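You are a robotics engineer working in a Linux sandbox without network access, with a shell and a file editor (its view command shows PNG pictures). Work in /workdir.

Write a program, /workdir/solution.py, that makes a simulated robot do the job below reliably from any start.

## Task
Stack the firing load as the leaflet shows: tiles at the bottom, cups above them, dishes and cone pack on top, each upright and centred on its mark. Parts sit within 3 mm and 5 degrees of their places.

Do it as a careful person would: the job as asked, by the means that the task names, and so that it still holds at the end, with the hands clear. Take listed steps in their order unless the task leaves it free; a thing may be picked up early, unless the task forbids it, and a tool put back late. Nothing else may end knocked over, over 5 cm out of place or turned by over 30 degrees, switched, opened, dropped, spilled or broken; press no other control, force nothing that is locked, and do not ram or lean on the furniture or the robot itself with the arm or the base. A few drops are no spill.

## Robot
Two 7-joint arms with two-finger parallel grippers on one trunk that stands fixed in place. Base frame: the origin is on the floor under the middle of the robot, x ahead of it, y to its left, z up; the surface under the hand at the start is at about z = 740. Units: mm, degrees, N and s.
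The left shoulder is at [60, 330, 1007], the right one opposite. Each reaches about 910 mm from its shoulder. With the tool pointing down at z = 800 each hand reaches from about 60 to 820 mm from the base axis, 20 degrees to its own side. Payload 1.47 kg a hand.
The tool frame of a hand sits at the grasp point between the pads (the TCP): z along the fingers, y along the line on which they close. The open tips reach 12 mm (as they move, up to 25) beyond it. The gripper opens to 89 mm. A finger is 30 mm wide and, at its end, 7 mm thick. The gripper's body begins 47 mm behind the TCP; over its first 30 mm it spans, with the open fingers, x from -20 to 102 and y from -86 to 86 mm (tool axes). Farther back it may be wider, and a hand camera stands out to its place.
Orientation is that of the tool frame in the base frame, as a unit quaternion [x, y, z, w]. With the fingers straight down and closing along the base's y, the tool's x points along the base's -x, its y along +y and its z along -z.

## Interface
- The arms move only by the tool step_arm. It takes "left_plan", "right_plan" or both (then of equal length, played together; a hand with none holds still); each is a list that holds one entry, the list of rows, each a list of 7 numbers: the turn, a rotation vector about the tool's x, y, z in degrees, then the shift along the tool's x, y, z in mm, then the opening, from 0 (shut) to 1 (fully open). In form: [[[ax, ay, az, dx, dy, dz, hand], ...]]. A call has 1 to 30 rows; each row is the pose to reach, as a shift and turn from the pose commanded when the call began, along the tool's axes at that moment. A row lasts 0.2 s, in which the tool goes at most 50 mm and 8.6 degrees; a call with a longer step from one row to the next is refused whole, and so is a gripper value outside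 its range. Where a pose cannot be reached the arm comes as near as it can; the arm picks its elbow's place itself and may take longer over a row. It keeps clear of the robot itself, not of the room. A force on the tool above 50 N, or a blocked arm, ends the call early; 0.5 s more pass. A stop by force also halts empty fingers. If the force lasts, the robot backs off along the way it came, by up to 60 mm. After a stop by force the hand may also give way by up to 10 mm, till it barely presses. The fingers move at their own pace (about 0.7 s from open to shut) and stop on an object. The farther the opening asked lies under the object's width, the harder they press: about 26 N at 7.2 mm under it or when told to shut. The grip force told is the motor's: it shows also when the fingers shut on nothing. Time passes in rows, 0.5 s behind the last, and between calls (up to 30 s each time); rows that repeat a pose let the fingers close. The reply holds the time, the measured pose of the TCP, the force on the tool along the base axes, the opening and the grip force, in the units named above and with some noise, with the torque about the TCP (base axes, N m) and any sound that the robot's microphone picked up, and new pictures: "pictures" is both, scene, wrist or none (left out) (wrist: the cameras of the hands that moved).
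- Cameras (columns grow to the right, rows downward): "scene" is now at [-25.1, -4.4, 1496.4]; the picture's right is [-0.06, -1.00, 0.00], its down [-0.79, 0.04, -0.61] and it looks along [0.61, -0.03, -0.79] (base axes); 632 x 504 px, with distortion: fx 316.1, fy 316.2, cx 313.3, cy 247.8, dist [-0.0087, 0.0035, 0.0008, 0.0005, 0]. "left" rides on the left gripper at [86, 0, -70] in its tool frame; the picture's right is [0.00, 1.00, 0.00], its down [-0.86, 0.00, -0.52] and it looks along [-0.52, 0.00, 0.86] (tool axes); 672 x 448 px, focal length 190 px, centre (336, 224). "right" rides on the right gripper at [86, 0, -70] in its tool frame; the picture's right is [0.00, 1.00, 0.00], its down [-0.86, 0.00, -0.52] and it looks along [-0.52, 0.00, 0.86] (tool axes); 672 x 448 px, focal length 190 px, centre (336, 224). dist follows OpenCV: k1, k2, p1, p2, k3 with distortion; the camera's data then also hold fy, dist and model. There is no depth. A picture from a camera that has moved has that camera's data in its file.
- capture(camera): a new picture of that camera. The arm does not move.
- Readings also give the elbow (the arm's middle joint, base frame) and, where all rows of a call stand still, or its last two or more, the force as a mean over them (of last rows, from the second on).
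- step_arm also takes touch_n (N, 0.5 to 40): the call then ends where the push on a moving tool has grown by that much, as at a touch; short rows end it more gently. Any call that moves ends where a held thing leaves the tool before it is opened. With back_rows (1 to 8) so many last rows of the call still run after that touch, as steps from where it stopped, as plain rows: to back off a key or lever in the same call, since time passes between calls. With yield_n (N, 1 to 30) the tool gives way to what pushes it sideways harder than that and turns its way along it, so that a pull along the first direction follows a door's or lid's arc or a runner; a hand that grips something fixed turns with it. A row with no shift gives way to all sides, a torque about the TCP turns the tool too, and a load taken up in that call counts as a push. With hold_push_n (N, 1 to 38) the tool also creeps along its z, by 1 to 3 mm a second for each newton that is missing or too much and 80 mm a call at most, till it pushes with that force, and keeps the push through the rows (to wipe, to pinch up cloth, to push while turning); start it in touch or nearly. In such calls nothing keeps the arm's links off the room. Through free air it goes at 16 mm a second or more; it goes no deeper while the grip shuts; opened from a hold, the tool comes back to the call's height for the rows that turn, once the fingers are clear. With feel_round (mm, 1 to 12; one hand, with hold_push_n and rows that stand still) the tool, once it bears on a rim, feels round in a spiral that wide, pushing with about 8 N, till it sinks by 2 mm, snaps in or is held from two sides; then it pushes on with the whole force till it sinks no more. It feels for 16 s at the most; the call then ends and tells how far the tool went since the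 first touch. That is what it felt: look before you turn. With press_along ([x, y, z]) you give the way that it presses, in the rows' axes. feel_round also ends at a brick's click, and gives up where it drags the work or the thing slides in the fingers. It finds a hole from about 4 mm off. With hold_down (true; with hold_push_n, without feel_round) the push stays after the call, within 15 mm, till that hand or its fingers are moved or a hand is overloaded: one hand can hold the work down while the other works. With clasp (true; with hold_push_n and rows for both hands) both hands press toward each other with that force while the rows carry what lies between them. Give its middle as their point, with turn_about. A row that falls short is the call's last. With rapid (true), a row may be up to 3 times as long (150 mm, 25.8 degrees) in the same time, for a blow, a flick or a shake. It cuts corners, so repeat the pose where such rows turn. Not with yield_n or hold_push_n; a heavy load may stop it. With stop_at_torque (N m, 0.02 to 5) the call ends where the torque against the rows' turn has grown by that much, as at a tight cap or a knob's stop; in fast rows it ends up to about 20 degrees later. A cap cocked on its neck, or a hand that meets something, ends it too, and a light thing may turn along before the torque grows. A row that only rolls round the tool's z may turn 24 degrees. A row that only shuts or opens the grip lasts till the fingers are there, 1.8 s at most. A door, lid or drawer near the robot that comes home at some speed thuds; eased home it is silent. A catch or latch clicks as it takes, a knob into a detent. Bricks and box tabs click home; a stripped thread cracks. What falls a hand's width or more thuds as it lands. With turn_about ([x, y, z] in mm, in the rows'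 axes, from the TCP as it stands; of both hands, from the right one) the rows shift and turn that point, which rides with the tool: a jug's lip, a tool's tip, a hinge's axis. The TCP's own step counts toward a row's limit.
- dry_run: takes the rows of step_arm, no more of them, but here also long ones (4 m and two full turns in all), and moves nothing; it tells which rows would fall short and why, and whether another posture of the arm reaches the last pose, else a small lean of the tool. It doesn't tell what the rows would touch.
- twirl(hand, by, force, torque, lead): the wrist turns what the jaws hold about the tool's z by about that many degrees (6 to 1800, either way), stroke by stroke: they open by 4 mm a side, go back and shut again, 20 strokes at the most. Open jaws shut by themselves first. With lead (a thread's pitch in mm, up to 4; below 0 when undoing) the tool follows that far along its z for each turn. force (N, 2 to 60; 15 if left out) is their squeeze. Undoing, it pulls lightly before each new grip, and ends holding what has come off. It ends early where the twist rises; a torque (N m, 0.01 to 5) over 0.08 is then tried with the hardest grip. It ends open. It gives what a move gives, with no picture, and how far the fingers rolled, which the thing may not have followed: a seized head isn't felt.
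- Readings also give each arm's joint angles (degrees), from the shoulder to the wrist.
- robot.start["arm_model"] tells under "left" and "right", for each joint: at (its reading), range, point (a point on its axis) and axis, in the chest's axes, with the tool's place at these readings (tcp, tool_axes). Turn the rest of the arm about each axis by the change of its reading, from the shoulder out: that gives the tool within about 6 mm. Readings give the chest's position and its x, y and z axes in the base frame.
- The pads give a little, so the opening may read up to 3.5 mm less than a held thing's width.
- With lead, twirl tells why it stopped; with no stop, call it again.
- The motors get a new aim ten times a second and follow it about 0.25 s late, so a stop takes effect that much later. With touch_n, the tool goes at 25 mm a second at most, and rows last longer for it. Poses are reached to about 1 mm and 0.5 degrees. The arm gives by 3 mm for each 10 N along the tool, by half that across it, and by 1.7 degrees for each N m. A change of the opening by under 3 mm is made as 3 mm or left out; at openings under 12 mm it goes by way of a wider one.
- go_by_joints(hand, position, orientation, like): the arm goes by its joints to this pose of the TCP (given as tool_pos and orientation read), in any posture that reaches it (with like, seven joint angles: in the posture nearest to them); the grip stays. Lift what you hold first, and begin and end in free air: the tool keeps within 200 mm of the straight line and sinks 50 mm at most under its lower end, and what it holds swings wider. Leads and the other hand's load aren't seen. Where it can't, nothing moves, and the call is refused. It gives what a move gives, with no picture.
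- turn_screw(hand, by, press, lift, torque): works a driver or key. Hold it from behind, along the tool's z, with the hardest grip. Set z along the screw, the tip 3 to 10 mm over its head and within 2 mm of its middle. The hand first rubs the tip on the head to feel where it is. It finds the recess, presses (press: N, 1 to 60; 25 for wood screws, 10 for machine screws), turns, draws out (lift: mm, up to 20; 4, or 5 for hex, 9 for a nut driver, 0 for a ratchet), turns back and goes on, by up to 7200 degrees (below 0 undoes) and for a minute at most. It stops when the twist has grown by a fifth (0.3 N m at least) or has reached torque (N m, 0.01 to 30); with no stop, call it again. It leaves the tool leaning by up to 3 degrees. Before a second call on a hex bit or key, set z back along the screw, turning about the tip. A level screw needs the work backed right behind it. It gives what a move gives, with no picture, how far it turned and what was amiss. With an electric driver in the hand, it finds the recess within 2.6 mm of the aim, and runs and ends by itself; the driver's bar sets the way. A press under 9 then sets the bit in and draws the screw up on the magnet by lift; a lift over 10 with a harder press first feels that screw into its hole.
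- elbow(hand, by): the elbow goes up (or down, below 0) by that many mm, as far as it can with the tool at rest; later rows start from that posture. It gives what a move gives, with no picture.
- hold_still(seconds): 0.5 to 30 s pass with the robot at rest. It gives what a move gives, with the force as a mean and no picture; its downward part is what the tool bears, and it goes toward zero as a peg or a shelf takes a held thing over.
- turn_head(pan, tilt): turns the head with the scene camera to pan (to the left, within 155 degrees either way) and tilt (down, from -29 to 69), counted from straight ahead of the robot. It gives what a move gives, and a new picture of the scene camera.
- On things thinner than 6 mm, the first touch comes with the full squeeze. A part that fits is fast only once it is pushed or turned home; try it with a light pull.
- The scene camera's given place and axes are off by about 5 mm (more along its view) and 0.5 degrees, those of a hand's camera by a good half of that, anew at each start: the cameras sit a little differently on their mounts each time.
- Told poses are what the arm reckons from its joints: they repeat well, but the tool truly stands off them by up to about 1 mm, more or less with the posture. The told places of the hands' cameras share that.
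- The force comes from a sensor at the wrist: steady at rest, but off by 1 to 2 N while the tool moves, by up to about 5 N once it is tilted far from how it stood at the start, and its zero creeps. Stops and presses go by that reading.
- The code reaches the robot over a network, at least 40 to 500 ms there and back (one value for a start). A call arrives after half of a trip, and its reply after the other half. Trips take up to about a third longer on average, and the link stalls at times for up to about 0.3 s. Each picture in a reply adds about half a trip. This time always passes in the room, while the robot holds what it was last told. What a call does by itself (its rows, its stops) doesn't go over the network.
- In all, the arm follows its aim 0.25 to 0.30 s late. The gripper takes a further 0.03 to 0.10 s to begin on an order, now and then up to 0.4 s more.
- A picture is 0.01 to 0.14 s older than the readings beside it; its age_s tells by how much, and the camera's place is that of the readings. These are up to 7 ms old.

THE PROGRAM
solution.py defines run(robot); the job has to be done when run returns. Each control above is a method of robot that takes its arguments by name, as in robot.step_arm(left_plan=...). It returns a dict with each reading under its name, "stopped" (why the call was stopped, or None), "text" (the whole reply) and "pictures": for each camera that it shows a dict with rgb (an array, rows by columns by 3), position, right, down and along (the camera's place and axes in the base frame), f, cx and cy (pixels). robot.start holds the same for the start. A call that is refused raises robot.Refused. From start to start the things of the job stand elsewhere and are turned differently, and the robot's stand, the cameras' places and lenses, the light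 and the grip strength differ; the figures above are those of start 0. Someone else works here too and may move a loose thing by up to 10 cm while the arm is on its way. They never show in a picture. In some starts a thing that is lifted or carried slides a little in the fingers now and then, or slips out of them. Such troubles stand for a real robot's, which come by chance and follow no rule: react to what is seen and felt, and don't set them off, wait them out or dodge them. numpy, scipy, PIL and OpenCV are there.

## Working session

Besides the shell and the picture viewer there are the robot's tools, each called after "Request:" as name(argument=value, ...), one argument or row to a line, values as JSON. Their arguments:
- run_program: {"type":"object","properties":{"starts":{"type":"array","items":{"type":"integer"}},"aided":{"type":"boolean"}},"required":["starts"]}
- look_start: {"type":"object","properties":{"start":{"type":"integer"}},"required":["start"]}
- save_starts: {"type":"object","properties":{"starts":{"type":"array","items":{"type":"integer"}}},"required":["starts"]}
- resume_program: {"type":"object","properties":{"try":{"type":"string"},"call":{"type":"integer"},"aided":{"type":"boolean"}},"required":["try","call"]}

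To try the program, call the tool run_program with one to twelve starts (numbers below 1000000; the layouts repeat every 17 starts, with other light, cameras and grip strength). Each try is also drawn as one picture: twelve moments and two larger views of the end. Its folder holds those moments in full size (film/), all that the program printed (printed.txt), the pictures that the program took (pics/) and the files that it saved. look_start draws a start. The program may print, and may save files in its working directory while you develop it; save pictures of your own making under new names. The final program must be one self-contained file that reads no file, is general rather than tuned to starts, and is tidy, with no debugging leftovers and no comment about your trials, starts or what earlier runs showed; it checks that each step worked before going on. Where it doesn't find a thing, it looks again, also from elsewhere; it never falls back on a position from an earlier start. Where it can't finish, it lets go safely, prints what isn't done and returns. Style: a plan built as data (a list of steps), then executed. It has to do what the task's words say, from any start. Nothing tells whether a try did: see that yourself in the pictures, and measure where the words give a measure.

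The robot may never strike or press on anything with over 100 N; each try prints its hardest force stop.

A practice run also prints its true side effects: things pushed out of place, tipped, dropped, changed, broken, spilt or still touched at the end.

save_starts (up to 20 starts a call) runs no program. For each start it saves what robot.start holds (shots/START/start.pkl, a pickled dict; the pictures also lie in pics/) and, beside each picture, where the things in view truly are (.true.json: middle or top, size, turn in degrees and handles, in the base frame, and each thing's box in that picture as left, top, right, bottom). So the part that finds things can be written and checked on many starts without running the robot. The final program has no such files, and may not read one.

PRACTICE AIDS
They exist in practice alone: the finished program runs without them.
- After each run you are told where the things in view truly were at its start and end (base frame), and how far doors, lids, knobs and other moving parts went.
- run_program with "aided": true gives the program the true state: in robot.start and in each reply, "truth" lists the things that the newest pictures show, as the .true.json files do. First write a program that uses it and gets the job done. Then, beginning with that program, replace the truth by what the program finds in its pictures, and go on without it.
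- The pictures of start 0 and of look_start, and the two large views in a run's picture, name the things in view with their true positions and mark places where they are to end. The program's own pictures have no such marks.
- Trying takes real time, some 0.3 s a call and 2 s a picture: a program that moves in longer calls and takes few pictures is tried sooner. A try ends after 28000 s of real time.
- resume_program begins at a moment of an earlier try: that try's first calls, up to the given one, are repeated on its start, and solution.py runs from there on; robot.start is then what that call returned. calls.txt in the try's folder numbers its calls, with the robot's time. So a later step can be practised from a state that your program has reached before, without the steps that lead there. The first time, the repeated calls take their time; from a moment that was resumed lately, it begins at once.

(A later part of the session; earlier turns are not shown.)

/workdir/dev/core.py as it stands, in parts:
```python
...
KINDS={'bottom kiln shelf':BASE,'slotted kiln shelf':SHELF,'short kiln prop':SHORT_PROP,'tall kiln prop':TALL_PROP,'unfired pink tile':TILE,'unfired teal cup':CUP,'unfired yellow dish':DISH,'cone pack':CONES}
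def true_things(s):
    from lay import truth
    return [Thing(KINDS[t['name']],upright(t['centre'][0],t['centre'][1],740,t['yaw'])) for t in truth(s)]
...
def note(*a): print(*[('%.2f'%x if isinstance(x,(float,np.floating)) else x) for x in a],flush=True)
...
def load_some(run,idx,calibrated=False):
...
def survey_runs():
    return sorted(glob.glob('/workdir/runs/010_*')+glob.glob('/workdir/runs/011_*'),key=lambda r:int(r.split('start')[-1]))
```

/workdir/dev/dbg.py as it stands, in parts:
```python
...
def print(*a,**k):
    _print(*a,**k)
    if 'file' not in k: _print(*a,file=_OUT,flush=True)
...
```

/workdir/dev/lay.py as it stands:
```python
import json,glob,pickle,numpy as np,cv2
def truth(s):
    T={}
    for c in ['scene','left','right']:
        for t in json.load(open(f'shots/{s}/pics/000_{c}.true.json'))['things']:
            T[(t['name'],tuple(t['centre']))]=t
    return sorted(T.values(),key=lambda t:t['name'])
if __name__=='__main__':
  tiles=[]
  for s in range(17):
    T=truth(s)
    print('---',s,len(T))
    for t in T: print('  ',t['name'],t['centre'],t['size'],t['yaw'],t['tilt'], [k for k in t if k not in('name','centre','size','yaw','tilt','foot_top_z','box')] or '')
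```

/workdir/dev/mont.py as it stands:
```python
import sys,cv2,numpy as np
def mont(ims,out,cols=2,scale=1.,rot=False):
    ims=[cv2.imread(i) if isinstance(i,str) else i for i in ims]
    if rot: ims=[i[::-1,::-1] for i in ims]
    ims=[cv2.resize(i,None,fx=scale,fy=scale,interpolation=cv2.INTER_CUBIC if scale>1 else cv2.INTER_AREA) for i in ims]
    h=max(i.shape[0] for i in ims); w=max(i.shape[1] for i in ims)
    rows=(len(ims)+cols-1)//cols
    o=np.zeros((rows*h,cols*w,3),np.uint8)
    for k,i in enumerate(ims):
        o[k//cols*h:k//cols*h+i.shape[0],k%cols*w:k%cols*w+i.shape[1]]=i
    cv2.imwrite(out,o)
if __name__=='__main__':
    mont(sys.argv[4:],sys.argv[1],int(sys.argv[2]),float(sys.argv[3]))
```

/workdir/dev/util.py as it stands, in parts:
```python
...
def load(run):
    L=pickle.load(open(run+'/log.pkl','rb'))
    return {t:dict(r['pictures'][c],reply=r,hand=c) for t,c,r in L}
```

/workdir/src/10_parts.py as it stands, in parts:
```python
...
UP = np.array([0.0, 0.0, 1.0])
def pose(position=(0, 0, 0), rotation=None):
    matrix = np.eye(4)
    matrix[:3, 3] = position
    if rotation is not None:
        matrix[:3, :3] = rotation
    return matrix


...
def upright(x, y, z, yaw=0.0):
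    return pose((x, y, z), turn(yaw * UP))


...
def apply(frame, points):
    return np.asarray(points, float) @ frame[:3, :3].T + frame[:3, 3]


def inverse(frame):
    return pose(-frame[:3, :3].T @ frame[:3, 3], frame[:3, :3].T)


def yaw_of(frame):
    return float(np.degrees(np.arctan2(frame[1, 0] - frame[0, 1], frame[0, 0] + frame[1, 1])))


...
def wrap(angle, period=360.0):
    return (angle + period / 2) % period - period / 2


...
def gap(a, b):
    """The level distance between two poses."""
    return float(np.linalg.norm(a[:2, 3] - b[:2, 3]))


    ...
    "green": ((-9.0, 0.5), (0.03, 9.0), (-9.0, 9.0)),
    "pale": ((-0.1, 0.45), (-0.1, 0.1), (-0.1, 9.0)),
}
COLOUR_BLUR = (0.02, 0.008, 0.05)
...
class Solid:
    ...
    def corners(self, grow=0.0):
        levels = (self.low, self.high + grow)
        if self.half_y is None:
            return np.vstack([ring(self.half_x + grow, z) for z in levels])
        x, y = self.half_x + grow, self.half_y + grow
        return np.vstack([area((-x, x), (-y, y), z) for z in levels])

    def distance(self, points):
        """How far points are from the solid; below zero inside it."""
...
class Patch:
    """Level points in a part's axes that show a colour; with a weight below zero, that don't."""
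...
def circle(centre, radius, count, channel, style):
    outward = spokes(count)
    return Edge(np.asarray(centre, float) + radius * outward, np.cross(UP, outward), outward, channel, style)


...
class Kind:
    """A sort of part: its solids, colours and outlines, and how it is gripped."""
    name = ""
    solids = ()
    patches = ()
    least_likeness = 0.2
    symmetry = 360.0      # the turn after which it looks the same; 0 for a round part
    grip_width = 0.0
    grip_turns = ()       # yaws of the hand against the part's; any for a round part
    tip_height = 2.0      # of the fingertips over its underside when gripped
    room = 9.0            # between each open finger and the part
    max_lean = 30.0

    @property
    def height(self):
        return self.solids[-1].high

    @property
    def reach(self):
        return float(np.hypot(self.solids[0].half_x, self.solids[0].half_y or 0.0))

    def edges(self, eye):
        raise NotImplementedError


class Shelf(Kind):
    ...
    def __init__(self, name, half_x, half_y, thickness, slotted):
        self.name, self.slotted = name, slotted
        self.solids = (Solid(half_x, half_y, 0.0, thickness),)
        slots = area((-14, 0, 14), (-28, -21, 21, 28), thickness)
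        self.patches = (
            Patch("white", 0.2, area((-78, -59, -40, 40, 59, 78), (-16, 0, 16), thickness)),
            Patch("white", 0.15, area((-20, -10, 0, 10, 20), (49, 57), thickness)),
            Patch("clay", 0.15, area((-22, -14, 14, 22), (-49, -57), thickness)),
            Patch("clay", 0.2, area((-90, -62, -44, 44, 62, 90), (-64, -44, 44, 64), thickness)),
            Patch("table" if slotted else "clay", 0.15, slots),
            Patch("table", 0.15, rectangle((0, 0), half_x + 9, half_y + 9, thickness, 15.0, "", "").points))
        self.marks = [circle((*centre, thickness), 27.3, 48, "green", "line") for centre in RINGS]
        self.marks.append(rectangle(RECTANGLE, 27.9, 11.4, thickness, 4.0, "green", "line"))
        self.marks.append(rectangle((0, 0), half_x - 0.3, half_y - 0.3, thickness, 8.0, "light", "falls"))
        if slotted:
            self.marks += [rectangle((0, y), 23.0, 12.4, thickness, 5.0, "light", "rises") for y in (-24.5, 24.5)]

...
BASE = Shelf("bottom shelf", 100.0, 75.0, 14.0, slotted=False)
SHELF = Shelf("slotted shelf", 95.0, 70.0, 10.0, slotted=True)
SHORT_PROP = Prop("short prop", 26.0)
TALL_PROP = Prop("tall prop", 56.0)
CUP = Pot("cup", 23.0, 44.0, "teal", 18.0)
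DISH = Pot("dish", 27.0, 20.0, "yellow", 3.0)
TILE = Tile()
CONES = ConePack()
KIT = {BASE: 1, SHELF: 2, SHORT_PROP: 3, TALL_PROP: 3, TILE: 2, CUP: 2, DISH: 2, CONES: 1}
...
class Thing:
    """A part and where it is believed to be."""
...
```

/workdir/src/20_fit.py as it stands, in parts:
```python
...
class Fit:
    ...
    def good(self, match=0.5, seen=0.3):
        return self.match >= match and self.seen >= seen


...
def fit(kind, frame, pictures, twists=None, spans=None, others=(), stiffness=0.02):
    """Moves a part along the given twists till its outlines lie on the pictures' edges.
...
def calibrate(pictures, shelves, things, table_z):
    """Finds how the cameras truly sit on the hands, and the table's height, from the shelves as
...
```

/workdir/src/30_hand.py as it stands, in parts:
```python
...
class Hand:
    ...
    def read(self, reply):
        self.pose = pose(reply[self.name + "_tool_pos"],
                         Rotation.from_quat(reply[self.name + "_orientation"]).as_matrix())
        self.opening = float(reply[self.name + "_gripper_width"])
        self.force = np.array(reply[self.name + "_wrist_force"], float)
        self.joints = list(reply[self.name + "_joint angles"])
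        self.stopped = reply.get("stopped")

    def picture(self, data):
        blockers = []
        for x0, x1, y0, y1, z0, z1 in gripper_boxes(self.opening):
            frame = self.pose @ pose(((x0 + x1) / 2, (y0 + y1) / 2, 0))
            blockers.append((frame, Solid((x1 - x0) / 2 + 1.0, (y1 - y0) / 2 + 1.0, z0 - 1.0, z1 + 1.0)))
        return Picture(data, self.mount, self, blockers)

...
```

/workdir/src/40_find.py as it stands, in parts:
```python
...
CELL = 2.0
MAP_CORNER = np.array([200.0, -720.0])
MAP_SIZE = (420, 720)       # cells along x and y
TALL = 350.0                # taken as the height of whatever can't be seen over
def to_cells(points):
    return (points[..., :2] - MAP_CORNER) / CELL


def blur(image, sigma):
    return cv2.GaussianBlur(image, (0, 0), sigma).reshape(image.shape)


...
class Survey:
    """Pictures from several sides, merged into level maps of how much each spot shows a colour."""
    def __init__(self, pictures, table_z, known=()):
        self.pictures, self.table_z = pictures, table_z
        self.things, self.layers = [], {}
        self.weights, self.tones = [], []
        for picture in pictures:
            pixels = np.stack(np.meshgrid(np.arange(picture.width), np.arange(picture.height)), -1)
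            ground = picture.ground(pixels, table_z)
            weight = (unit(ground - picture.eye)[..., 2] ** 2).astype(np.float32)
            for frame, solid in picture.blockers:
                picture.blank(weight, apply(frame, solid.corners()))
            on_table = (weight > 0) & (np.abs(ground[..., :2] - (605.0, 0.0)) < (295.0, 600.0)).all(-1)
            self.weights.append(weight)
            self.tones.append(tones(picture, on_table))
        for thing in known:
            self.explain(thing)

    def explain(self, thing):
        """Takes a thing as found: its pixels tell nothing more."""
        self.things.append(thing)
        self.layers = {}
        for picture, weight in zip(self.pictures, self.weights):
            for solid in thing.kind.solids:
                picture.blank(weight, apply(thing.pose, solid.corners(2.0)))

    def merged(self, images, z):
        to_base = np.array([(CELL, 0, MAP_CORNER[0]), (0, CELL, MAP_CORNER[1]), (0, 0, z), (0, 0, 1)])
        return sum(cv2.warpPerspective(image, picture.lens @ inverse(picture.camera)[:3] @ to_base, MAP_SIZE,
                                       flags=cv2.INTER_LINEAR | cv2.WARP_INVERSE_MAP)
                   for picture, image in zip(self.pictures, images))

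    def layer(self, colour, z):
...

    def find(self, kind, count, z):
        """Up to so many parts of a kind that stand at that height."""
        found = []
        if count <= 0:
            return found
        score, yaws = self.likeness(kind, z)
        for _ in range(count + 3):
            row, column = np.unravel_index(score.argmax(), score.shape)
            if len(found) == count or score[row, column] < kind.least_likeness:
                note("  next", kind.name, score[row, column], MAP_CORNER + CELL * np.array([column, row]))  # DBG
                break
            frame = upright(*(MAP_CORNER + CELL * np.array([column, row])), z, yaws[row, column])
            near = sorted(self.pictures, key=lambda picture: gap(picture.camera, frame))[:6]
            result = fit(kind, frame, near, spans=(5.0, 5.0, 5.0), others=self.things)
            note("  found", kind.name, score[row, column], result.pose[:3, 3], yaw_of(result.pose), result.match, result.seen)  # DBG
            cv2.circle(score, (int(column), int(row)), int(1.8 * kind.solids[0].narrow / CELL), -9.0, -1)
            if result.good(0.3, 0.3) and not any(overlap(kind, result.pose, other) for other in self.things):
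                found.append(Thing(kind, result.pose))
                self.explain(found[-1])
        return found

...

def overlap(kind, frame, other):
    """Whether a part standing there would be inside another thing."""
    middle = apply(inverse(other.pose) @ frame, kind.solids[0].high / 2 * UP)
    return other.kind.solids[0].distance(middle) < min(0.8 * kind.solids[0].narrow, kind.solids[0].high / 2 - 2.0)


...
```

View /workdir/dev/a.png

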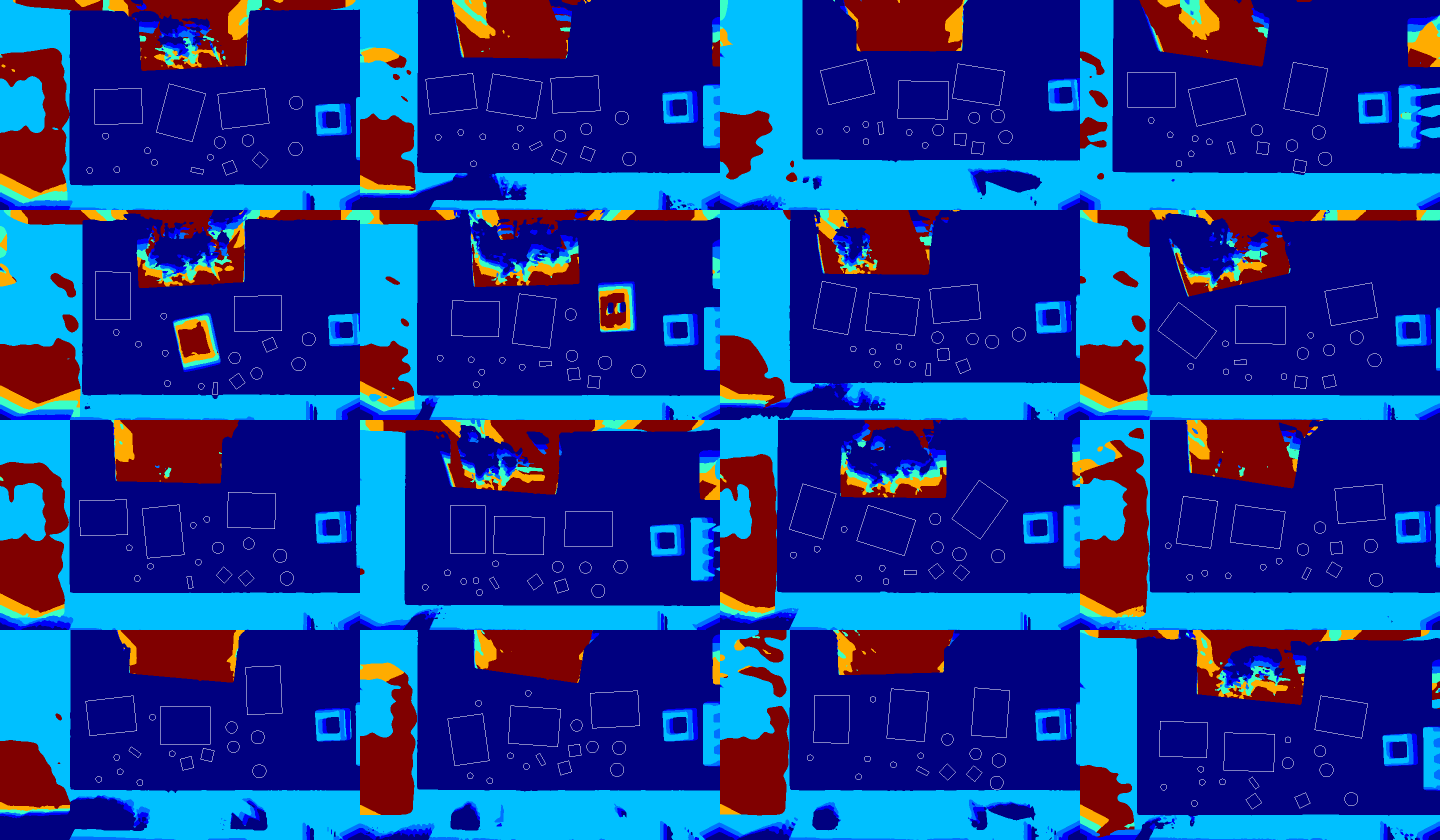

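```bash
cd /workdir; python3 - <<'E'
p='src/40_find.py'; s=open(p).read()
a=s.index('    def find(self'); b=s.index('def overlap(')
s=s[:a]+'''    def candidates(self, kind, count, z):
        """The likeliest spots for a part of this kind at that height, as (merit, thing)."""
        score, yaws = self.likeness(kind, z)
        for _ in range(count):
            row, column = np.unravel_index(score.argmax(), score.shape)
            likeness = float(score[row, column])
            if likeness < kind.least_likeness:
                return
            cv2.circle(score, (int(column), int(row)), int(1.8 * kind.solids[0].narrow / CELL), -9.0, -1)
            frame = upright(*(MAP_CORNER + CELL * np.array([column, row])), z, yaws[row, column])
            near = sorted(self.pictures, key=lambda picture: gap(picture.camera, frame))[:6]
            found = fit(kind, frame, near, spans=(5.0, 5.0, 5.0), others=self.things)
            note("  candidate", kind.name, likeness, found.pose[:3, 3], yaw_of(found.pose), found.match, found.seen)  # DBG
            if isinstance(kind, Shelf):
                yield likeness, Thing(kind, found.pose)
            elif found.good(0.5, 0.3):
                yield likeness + found.match, Thing(kind, found.pose)

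    def find(self, wanted, z):
        """Looks for so many parts of each kind, standing at that height."""
        wanted = {kind: count for kind, count in wanted.items() if count > 0}
        candidates = [c for kind, count in wanted.items() for c in self.candidates(kind, count + 2, z)]
        found = []
        for _, thing in sorted(candidates, key=lambda candidate: -candidate[0]):
            if wanted[thing.kind] and not any(overlap(thing, other) for other in self.things):
                wanted[thing.kind] -= 1
                found.append(thing)
                self.explain(thing)
        return found

    def blocked(self, height):
        """The cells that, at this height, are seen against something else than the table."""
        z = self.table_z + height
        weight = self.merged(self.weights, z)
        return blur(weight / (weight + 0.05) - self.layer("table", z), 1.5) > 0.62

    def surroundings(self):
        """Where the table's top is, and how high at most whatever else there is stands over it."""
        x, y = np.meshgrid(*(corner + CELL * np.arange(size) for corner, size in zip(MAP_CORNER, MAP_SIZE)))
        covered = self.blocked(0.0)
        before_table = (covered[np.abs(y[:, 0]) < 400].mean(0) > 0.4) & (x[0] < 450)
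        floor = x < np.max(x[0][before_table], initial=x.min()) + 8.0
        covered &= ~floor
        heights, rising = np.zeros(covered.shape, np.float32), covered.copy()
        for level in (15.0, 30.0, 55.0, 90.0, 140.0):
            heights[rising] = level
            rising &= self.blocked(level)
        heights = np.minimum(heights, 45.0 + CELL * cv2.distanceTransform(np.uint8(covered), cv2.DIST_L2, 3))
        # The leaflet is the big thing that stands behind the parts.
        behind = cv2.morphologyEx(np.uint8(covered & (x > 640) & (x < 950)), cv2.MORPH_CLOSE, np.ones((15, 15)))
        for outline in cv2.findContours(behind, cv2.RETR_EXTERNAL, cv2.CHAIN_APPROX_SIMPLE)[0]:
            _, row, _, rows = cv2.boundingRect(outline)
            if rows * CELL > 230 and abs(y[row + rows // 2, 0]) < 420:
                cv2.fillConvexPoly(heights, cv2.convexHull(np.vstack([outline, outline + (60, 0)])), TALL)
        return ~floor & (heights == 0), heights


def overlap(thing, other):
    """Whether one thing would be inside another."""
    body = thing.kind.solids[0]
    middle = apply(inverse(other.pose) @ thing.pose, body.high / 2 * UP)
    return other.kind.solids[0].distance(middle) < min(0.8 * body.narrow, body.high / 2 - 2.0)


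class Table:
    """What is believed to be on the table."""

    def __init__(self):
        self.z = 740.0
        self.things = []
        self.top = np.ones(MAP_SIZE[::-1], bool)
        self.bulk = np.zeros(MAP_SIZE[::-1], np.float32)

    def others(self, *things):
        return [t for t in self.things if t not in things]


'''
s=s.replace("(605.0, 0.0)) < (295.0, 600.0)","(530.0, 0.0)) < (220.0, 600.0)")
open(p,'w').write(s)
p='src/10_parts.py'; s=open(p).read()
s=s.replace('''    "pale": ((-0.1, 0.45), (-0.1, 0.1), (-0.1, 9.0)),\n''','')
s=s.replace('least_likeness = 0.2','least_likeness = 0.6')
s=s.replace('''            Patch("table" if slotted else "clay", 0.15, slots),
''','''            Patch("table" if slotted else "clay", 0.15, slots),
            Patch("clay" if slotted else "table", -0.3, slots),
''')
open(p,'w').write(s)
E
cat > dev/det.py <<'E'
import sys; sys.path.insert(0,'/workdir/dev')
from core import *
import core,time,collections
cv2.setNumThreads(1)
log=[]
core.note=lambda *a:log.append(a)
runs=survey_runs()
if len(sys.argv)>1: runs=runs[int(sys.argv[1])::int(sys.argv[2])]
for run in runs:
    P,H=load_some(run,range(12)); s=int(run.split('start')[-1]); T=true_things(s%17)
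    t0=time.process_time(); log.clear()
    S=Survey(P,740.); sh=S.find({BASE:1,SHELF:2},740.)
    z=calibrate(P,sh,sh,740.)
    S=Survey(P,z,sh)
    for g in ((CUP,DISH,TILE,CONES),(TALL_PROP,SHORT_PROP)): S.find({k:KIT[k] for k in g},z)
    top,B=S.surroundings()
    err=[]
    for f in S.things:
        t=min((t for t in T if t.kind is f.kind),key=lambda t:gap(t.pose,f.pose))
        err.append((gap(t.pose,f.pose),abs(wrap(yaw_of(t.pose)-yaw_of(f.pose),f.kind.symmetry)) if f.kind.symmetry else 0))
    print('==',s,'z %.1f'%z,len(S.things),'%.1fs'%(time.process_time()-t0),'worst',np.max(err,0))
    out=[]
    for k in KIT:
        tr=[];fa=[]
        for a in log:
            if a[0]=='  candidate' and a[1]==k.name:
                d=min(np.linalg.norm(t.pose[:2,3]-a[3][:2]) for t in T if t.kind is k)
                (tr if d<9 else fa).append((round(a[2],2),round(a[5],2)))
        out.append('%s %s/%s'%(k.name[:5],min(tr,key=sum) if tr else None,max(fa,key=sum) if fa else ''))
    print('   ',*out)
    im=cv2.applyColorMap(np.clip(B*1.5,0,255).astype(np.uint8),cv2.COLORMAP_JET); im[top]=(80,80,80)
    for t in S.things: cv2.polylines(im,[cv2.convexHull(to_cells(apply(t.pose,t.kind.solids[0].corners())).astype(np.int32))],True,(255,255,255))
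    cv2.imwrite('dev/bulk%02d.png'%s,im.transpose(1,0,2)[::-1,::-1])
E
export OMP_NUM_THREADS=1 OPENBLAS_NUM_THREADS=1; (python3 dev/det.py 0 2 > dev/d0.txt 2>&1 &  python3 dev/det.py 1 2 > dev/d1.txt 2>&1; wait); cat dev/d0.txt dev/d1.txt | sed 's/, /,/g';python3 dev/mont.py dev/a.png 4 0.5 dev/bulk*.png
```

```text
== 1 z 740.5 16 18.0s worst [1.55 0.71]
    botto (0.92,0.49)/(0.67,0.24) slott (0.9,0.41)/(0.6,0.11) short (1.01,0.92)/(0.71,0.58) tall  (0.93,0.9)/ tile (0.98,0.91)/ cup (1.1,0.84)/ dish (1.13,0.86)/ cone  (1.09,0.81)/(0.63,0.44)
== 3 z 740.4 16 15.9s worst [1.05 0.73]
    botto (0.93,0.31)/(0.68,0.31) slott (0.76,0.34)/ short (1.05,0.87)/(0.72,0.59) tall  (0.95,0.84)/(0.73,0.43) tile (0.97,0.91)/ cup (1.09,0.75)/ dish (1.13,0.69)/ cone  (1.08,0.91)/(0.9,0.44)
== 5 z 740.6 16 15.6s worst [2.18 1.26]
    botto (0.92,0.27)/(0.69,0.28) slott (0.72,0.32)/ short (0.92,0.84)/(0.76,0.54) tall  (0.95,0.8)/(0.67,0.39) tile (0.97,0.89)/ cup (1.13,0.81)/ dish (1.12,0.69)/ cone  (0.94,0.95)/(0.88,0.37)
== 7 z 740.4 16 18.4s worst [0.86 2.01]
    botto (0.95,0.36)/(0.68,0.39) slott (0.83,0.45)/(0.61,0.14) short (1.04,0.81)/(0.71,0.61) tall  (0.96,0.91)/(0.77,0.41) tile (0.99,0.93)/ cup (1.12,0.91)/ dish (1.17,0.85)/ cone  (0.94,0.59)/(0.83,0.39)
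== 9 z 740.2 16 16.8s worst [1.47 0.41]
    botto (0.94,0.41)/(0.7,0.26) slott (0.9,0.38)/ short (1.02,0.89)/(0.7,0.58) tall  (0.83,0.91)/(0.7,0.39) tile (0.98,0.97)/ cup (1.07,0.83)/ dish (1.09,1.0)/ cone  (1.01,0.76)/(0.65,0.43)
== 11 z 740.5 16 16.6s worst [1.93 0.85]
    botto (0.88,0.72)/(0.7,0.23) slott (0.83,0.5)/ short (1.02,0.88)/(0.7,0.62) tall  (0.74,0.96)/(0.88,0.45) tile (0.96,0.93)/ cup (1.06,0.89)/ dish (1.13,0.94)/(0.62,0.23) cone  (1.03,0.83)/(0.72,0.29)
== 13 z 740.7 16 16.9s worst [1.43 0.63]
    botto (0.95,0.56)/(0.72,0.44) slott (0.87,0.48)/ short (1.01,0.86)/(0.75,0.55) tall  (0.92,0.85)/(0.73,0.49) tile (0.96,0.86)/ cup (1.14,0.87)/ dish (1.13,0.89)/ cone  (1.09,0.76)/(0.83,0.28)
== 15 z 740.0 16 17.4s worst [1.05 0.5 ]
    botto (0.95,0.54)/(0.71,0.38) slott (0.85,0.46)/ short (1.06,0.94)/(0.71,0.5) tall  (0.95,0.86)/(0.71,0.5) tile (0.98,0.97)/ cup (1.1,0.91)/ dish (1.11,0.99)/ cone  (0.97,0.8)/(0.87,0.42)
== 2 z 741.0 16 20.2s worst [1.54 0.54]
    botto (0.94,0.3)/(0.7,0.36) slott (0.79,0.38)/(0.61,0.15) short (1.02,0.92)/(0.73,0.57) tall  (0.94,0.87)/(0.76,0.42) tile (0.98,0.98)/ cup (1.12,0.8)/ dish (1.14,0.93)/ cone  (1.02,0.79)/(0.75,0.6)
== 4 z 740.2 16 17.3s worst [1.81 1.81]
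    botto (0.95,0.65)/(0.7,0.5) slott (0.89,0.45)/ short (1.01,0.89)/(0.73,0.6) tall  (0.73,0.94)/(0.69,0.39) tile (0.97,0.97)/ cup (1.14,0.74)/ dish (1.15,0.93)/ cone  (1.06,0.71)/
== 6 z 739.7 16 16.6s worst [2.15 0.79]
    botto (0.92,0.33)/(0.66,0.21) slott (0.75,0.28)/ short (0.82,0.82)/(0.76,0.55) tall  (0.94,0.88)/(0.72,0.39) tile (0.97,0.86)/ cup (1.09,0.75)/ dish (1.16,0.96)/ cone  (1.1,0.87)/(0.86,0.37)
== 8 z 740.2 16 16.4s worst [1.56 0.5 ]
    botto (0.95,0.47)/(0.66,0.25) slott (0.78,0.59)/ short (1.02,0.93)/(0.73,0.57) tall  (0.8,0.98)/(0.67,0.39) tile (0.98,0.87)/ cup (1.07,0.85)/ dish (1.16,0.98)/ cone  (1.07,0.93)/(0.84,0.37)
== 10 z 740.5 16 17.4s worst [1.88 0.46]
    botto (0.95,0.38)/(0.67,0.21) slott (0.88,0.31)/ short (0.79,0.83)/(0.71,0.53) tall  (0.88,0.88)/(0.74,0.48) tile (0.96,1.0)/ cup (1.09,0.91)/ dish (1.13,0.94)/ cone  (1.0,0.86)/(0.75,0.25)
== 12 z 740.0 16 17.1s worst [1.22 0.79]
    botto (0.96,0.61)/(0.72,0.5) slott (0.89,0.46)/ short (1.04,0.93)/(0.72,0.61) tall  (0.81,0.96)/(0.68,0.52) tile (0.98,0.94)/ cup (1.07,0.87)/ dish (1.17,0.79)/ cone  (1.11,0.84)/(0.86,0.57)
== 14 z 740.3 16 18.1s worst [1.62 0.71]
    botto (0.97,0.71)/(0.68,0.26) slott (0.89,0.63)/ short (1.01,0.81)/(0.69,0.6) tall  (0.91,0.82)/(0.74,0.42) tile (0.98,0.87)/ cup (1.1,0.81)/ dish (1.15,0.88)/ cone  (1.09,0.74)/(0.6,0.45)
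== 16 z 740.6 16 20.9s worst [1.36 2.44]
    botto (0.95,0.41)/(0.7,0.29) slott (0.92,0.43)/ short (1.04,0.9)/(0.77,0.58) tall  (0.91,0.87)/(0.6,0.39) tile (0.97,0.78)/ cup (1.1,0.82)/ dish (1.09,0.93)/ cone  (1.02,0.74)/(0.75,0.38)
```

View /workdir/dev/a.png

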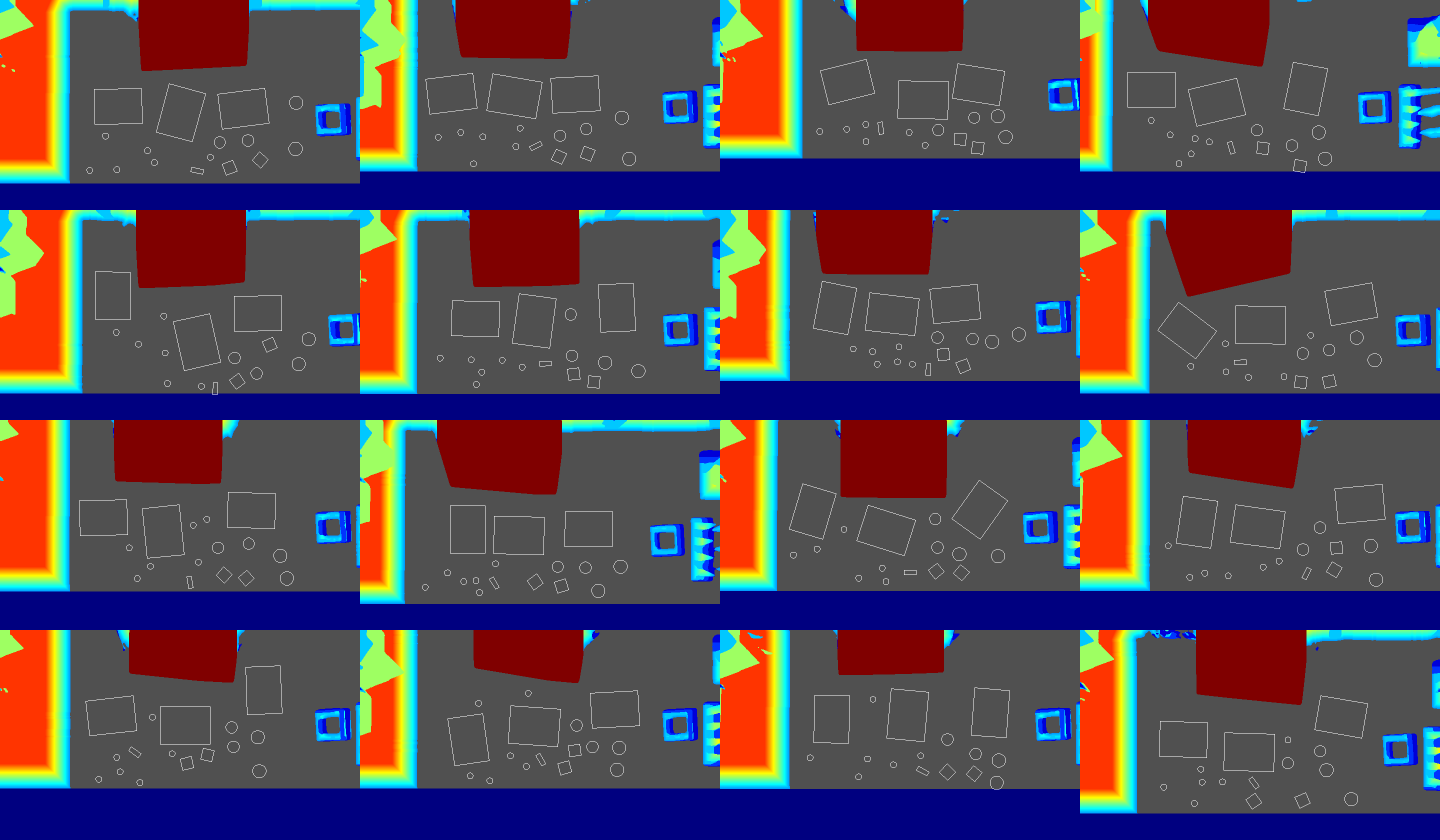

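```bash
cd /workdir; cat > dev/moves.py <<'E'
import sys,pickle,numpy as np
sys.path.insert(0,'/workdir/dev')
from lay import truth
for run in sys.argv[1:]:
    d=pickle.load(open(run+'/log.pkl','rb')); s=int(run.split('start')[-1])
    T=[dict(t,seen=-1) for t in truth(s%17)]
    for i,e in enumerate(d['log']):
        now=[t for t in e['truth'] or []]
        un=[]
        for t in now:
            m=[o for o in T if o['name']==t['name'] and np.linalg.norm(np.subtract(o['centre'],t['centre']))<4]
            if m: m[0].update(t,seen=i)
            else: un.append(t)
        for t in un:
            c=[o for o in T if o['name']==t['name'] and o['seen']<i]
            if not c: print(run,'new',t); continue
            near=np.linalg.norm(np.subtract(t['centre'],e['tool'][:3,3]))<60 and e['tag'] in('lifted','over','aligned','down','open')
            o=next((o for o in c if o.get('hand')),None) if near else None
            o=o or min(c,key=lambda o:np.linalg.norm(np.subtract(o['centre'],t['centre'])))
            if not near: print(run,'pic',o['seen'],d['log'][o['seen']]['tag'],'->',i,e['tag'],t['name'],o['centre'],o['yaw'],'->',t['centre'],t['yaw'],t['tilt'],'tool',d['log'][i-1]['tool'][:3,3].round(),e['tool'][:3,3].round())
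            o.update(t,seen=i,hand=near and e['tag'] not in('down','open'))
        if e['tag']=='after':
            for o in T: o['hand']=False
E
python3 dev/moves.py runs/010_* | cut -c1-220 | head; sed -n 118,128p runs/010_start5/notes.txt | cut -c1-200
```

```text
runs/010_start5 pic 57 review -> 58 hover slotted kiln shelf [625.0, -311.0, 745.0] -90.0 -> [543.0, -364.0, 745.0] -89.0 0 tool [512. -69. 843.] [ 626. -312.  814.]
runs/010_start5 pic 130 lifted -> 131 dropped bottom kiln shelf [511.0, -67.0, 750.0] -167.0 -> [500.0, -74.0, 750.0] -165.0 0 tool [697. 269. 782.] [597.  88. 896.]
runs/010_start5 pic 130 lifted -> 131 dropped unfired pink tile [454.0, -80.0, 758.0] 103.0 -> [444.0, -89.0, 758.0] 105.0 0 tool [697. 269. 782.] [597.  88. 896.]
runs/010_start5 pic 130 lifted -> 131 dropped unfired pink tile [570.0, -55.0, 758.0] 12.0 -> [559.0, -59.0, 758.0] 15.0 0 tool [697. 269. 782.] [597.  88. 896.]
runs/010_start5 pic 130 lifted -> 131 dropped short kiln prop [600.0, -103.0, 775.0] -122.0 -> [589.0, -106.0, 775.0] -119.0 0 tool [697. 269. 782.] [597.  88. 896.]
runs/010_start5 pic 130 lifted -> 131 dropped short kiln prop [448.0, -137.0, 775.0] -133.0 -> [439.0, -147.0, 775.0] -130.0 0 tool [697. 269. 782.] [597.  88. 896.]
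runs/010_start5 pic 130 lifted -> 131 dropped short kiln prop [500.0, -14.0, 775.0] 166.0 -> [485.0, -22.0, 775.0] 169.0 0 tool [697. 269. 782.] [597.  88. 896.]
runs/010_start5 pic 130 lifted -> 131 dropped slotted kiln shelf [697.0, 270.0, 760.0] 0.0 -> [673.0, 127.0, 745.0] -45.0 0 tool [697. 269. 782.] [597.  88. 896.]
runs/010_start5 pic 130 lifted -> 131 dropped unfired teal cup [456.0, -80.0, 812.0] 102.0 -> [485.0, -82.0, 812.0] -63.0 0 tool [697. 269. 782.] [597.  88. 896.]
runs/010_start5 pic 130 lifted -> 131 dropped unfired teal cup [571.0, -54.0, 812.0] -66.0 -> [440.0, -91.0, 812.0] 104.0 0 tool [697. 269. 782.] [597.  88. 896.]
right stopped: stopped in row 7 (right hand): the force on the tool changed by as much as was asked; the commanded pose now lies on the row's line, as far along as the tool got [500.1 -14.6 787.7] [ 0
down [-0.13  0.07  3.9 ] [ 0.2 -0.1  0. ]
measure short prop [500.19 -16.41 754.64] -167.39 moved [-0.09 -0.52  0.  ] 0.29 0.93 | true [499.0, -15.0, 775.0] yaw 166.0 tilt 0 d [-1.3  0.9 -0.6]
   snap 44 pic 56
===== the middle shelf on the short props right 0.93 0.00 -89.61 -167.39
measure bottom shelf [511.9  -68.57 740.64] -167.48 moved [-0.17  0.01  0.  ] 0.96 0.73 | true [511.0, -67.0, 750.0] yaw -167.0 tilt 0 d [-1.1  1.6 -0.6]
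   snap 45 pic 57
measure slotted shelf [ 630.9  -312.92  740.64] -86.15 moved [ 4.97 -1.1   0.  ] 0.09 0.86 | true [543.0, -364.0, 745.0] yaw -89.0 tilt 0 d [-82.9 -52.2  -0.6]
   snap 46 pic 58
SETBACK the slotted shelf is not where it was
===== the middle shelf on the short props right 0.92 0.00 -89.00 -167.48
```

```bash
cd /workdir; cat > dev/bias.py <<'E'
import sys; sys.path.insert(0,'/workdir/dev')
from core import *
import collections
HALF={BASE:10,SHELF:5,SHORT_PROP:21,TALL_PROP:36,TILE:4.2,CUP:22,DISH:10,CONES:18}
def true_pose(p,kind,near):
    ts=[t for t in p.truth or [] if KINDS.get(t['name']) is kind]
    if not ts: return None
    t=min(ts,key=lambda t:np.linalg.norm(np.array(t['centre'])-(0,0,HALF[kind])-near))
    P=upright(*(np.array(t['centre'])-(0,0,HALF[kind])),t['yaw'])
    return P if np.linalg.norm(P[:3,3]-near)<25 else None
if __name__=='__main__':
  D=collections.defaultdict(list)
  for run in sys.argv[1:]:
    d=pickle.load(open(run+'/log.pkl','rb')); n=len(d['log']); del d
    P,H=load_some(run,range(n))
    for p in P:
        e=p.entry; p.mount=e['mount']
        if e['thing'] is None or e['tag'] not in('hover','round','gripped','over','aligned','after','review'): continue
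        t=p.things[e['thing']]
        if e['tag'] in('over','aligned'):
            if t.kind is SHELF: continue
            held=t; t=max((o for o in p.things if o.stacked and isinstance(o.kind,Shelf)),key=lambda o:o.pose[2,3])
            held.pose=e['tool']@e['in_hand']
        T=true_pose(p,t.kind,t.pose[:3,3])
        if T is None: continue
        f=fit(t.kind,t.pose,[p],spans=(4,4,2),others=[o for o in p.things if o is not t])
        D[t.kind.name,e['tag']].append([*(e['tool'][:3,:3].T@(f.pose[:3,3]-T[:3,3]))[:2],f.match])
  for k in sorted(D):
    v=np.array(D[k]); print('%-32s'%(k,),len(v),'mean',v.mean(0),'sd',v.std(0),'min match',v[:,2].min().round(2))
E
python3 dev/bias.py runs/010_*
```

```text
('bottom shelf', 'aligned')      20 mean [-0.35  0.29  0.83] sd [0.9  0.81 0.09] min match 0.66
('bottom shelf', 'over')         20 mean [-0.35  0.23  0.89] sd [0.83 0.81 0.07] min match 0.74
('bottom shelf', 'review')       5 mean [-0.02  0.88  0.93] sd [0.6  0.77 0.05] min match 0.83
('cone pack', 'after')           3 mean [-1.48 -0.5   0.67] sd [0.55 0.65 0.06] min match 0.63
('cone pack', 'gripped')         3 mean [0.07 1.14 0.48] sd [0.28 0.32 0.03] min match 0.45
('cone pack', 'hover')           3 mean [0.23 0.65 0.79] sd [0.46 0.42 0.08] min match 0.7
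('cone pack', 'round')           3 mean [0.18 0.99 0.84] sd [0.32 0.41 0.05] min match 0.77
('cup', 'after')                 8 mean [0.48 0.17 0.88] sd [0.62 0.4  0.02] min match 0.86
('cup', 'gripped')               8 mean [0.93 0.2  0.92] sd [0.42 0.72 0.03] min match 0.87
('cup', 'hover')                 8 mean [0.42 0.25 0.92] sd [0.54 0.65 0.02] min match 0.88
('cup', 'round')                 8 mean [0.85 0.23 0.78] sd [0.61 0.66 0.06] min match 0.69
('dish', 'after')                6 mean [0.9  0.67 0.98] sd [0.59 0.81 0.02] min match 0.93
('dish', 'gripped')              6 mean [0.79 0.81 0.93] sd [0.6  0.81 0.04] min match 0.84
('dish', 'hover')                6 mean [0.53 0.5  0.98] sd [0.49 0.64 0.02] min match 0.94
('dish', 'round')                6 mean [0.56 0.64 0.87] sd [0.65 0.63 0.03] min match 0.83
('short prop', 'after')          12 mean [0.23 0.41 0.47] sd [0.96 0.79 0.09] min match 0.29
('short prop', 'gripped')        12 mean [0.37 0.36 0.74] sd [0.71 0.85 0.11] min match 0.58
('short prop', 'hover')          12 mean [0.4  0.24 0.89] sd [0.76 0.66 0.05] min match 0.82
('short prop', 'round')          12 mean [0.54 0.36 0.8 ] sd [0.77 0.77 0.09] min match 0.67
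('slotted shelf', 'after')       7 mean [0.12 0.31 0.99] sd [0.47 0.75 0.01] min match 0.96
('slotted shelf', 'aligned')     29 mean [0.14 0.12 0.89] sd [0.6  0.68 0.08] min match 0.66
('slotted shelf', 'gripped')     8 mean [-0.58  0.47  0.97] sd [0.76 0.69 0.02] min match 0.94
('slotted shelf', 'hover')       8 mean [-0.41  0.24  1.  ] sd [0.63 0.61 0.01] min match 0.98
('slotted shelf', 'over')        29 mean [0.12 0.1  0.92] sd [0.62 0.66 0.06] min match 0.72
('slotted shelf', 'review')      7 mean [-7.74  0.24  0.61] sd [9.46 0.68 0.42] min match 0.12
('slotted shelf', 'round')       8 mean [-0.54  0.45  0.98] sd [0.78 0.59 0.02] min match 0.94
('tall prop', 'after')           12 mean [ 0.22 -0.03  0.55] sd [0.75 0.79 0.08] min match 0.36
('tall prop', 'gripped')         12 mean [0.47 0.1  0.72] sd [0.69 0.83 0.09] min match 0.58
('tall prop', 'hover')           12 mean [ 0.46 -0.07  0.88] sd [0.65 0.63 0.05] min match 0.82
('tall prop', 'round')           12 mean [0.53 0.07 0.76] sd [0.71 0.76 0.08] min match 0.63
('tile', 'after')                8 mean [0.13 0.16 0.92] sd [0.82 0.83 0.04] min match 0.84
('tile', 'gripped')              8 mean [ 0.17 -0.03  0.97] sd [0.88 0.44 0.02] min match 0.94
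('tile', 'hover')                8 mean [ 0.15 -0.06  1.  ] sd [0.89 0.3  0.  ] min match 0.99
('tile', 'round')                8 mean [0.31 0.08 0.94] sd [0.95 0.35 0.03] min match 0.89
```

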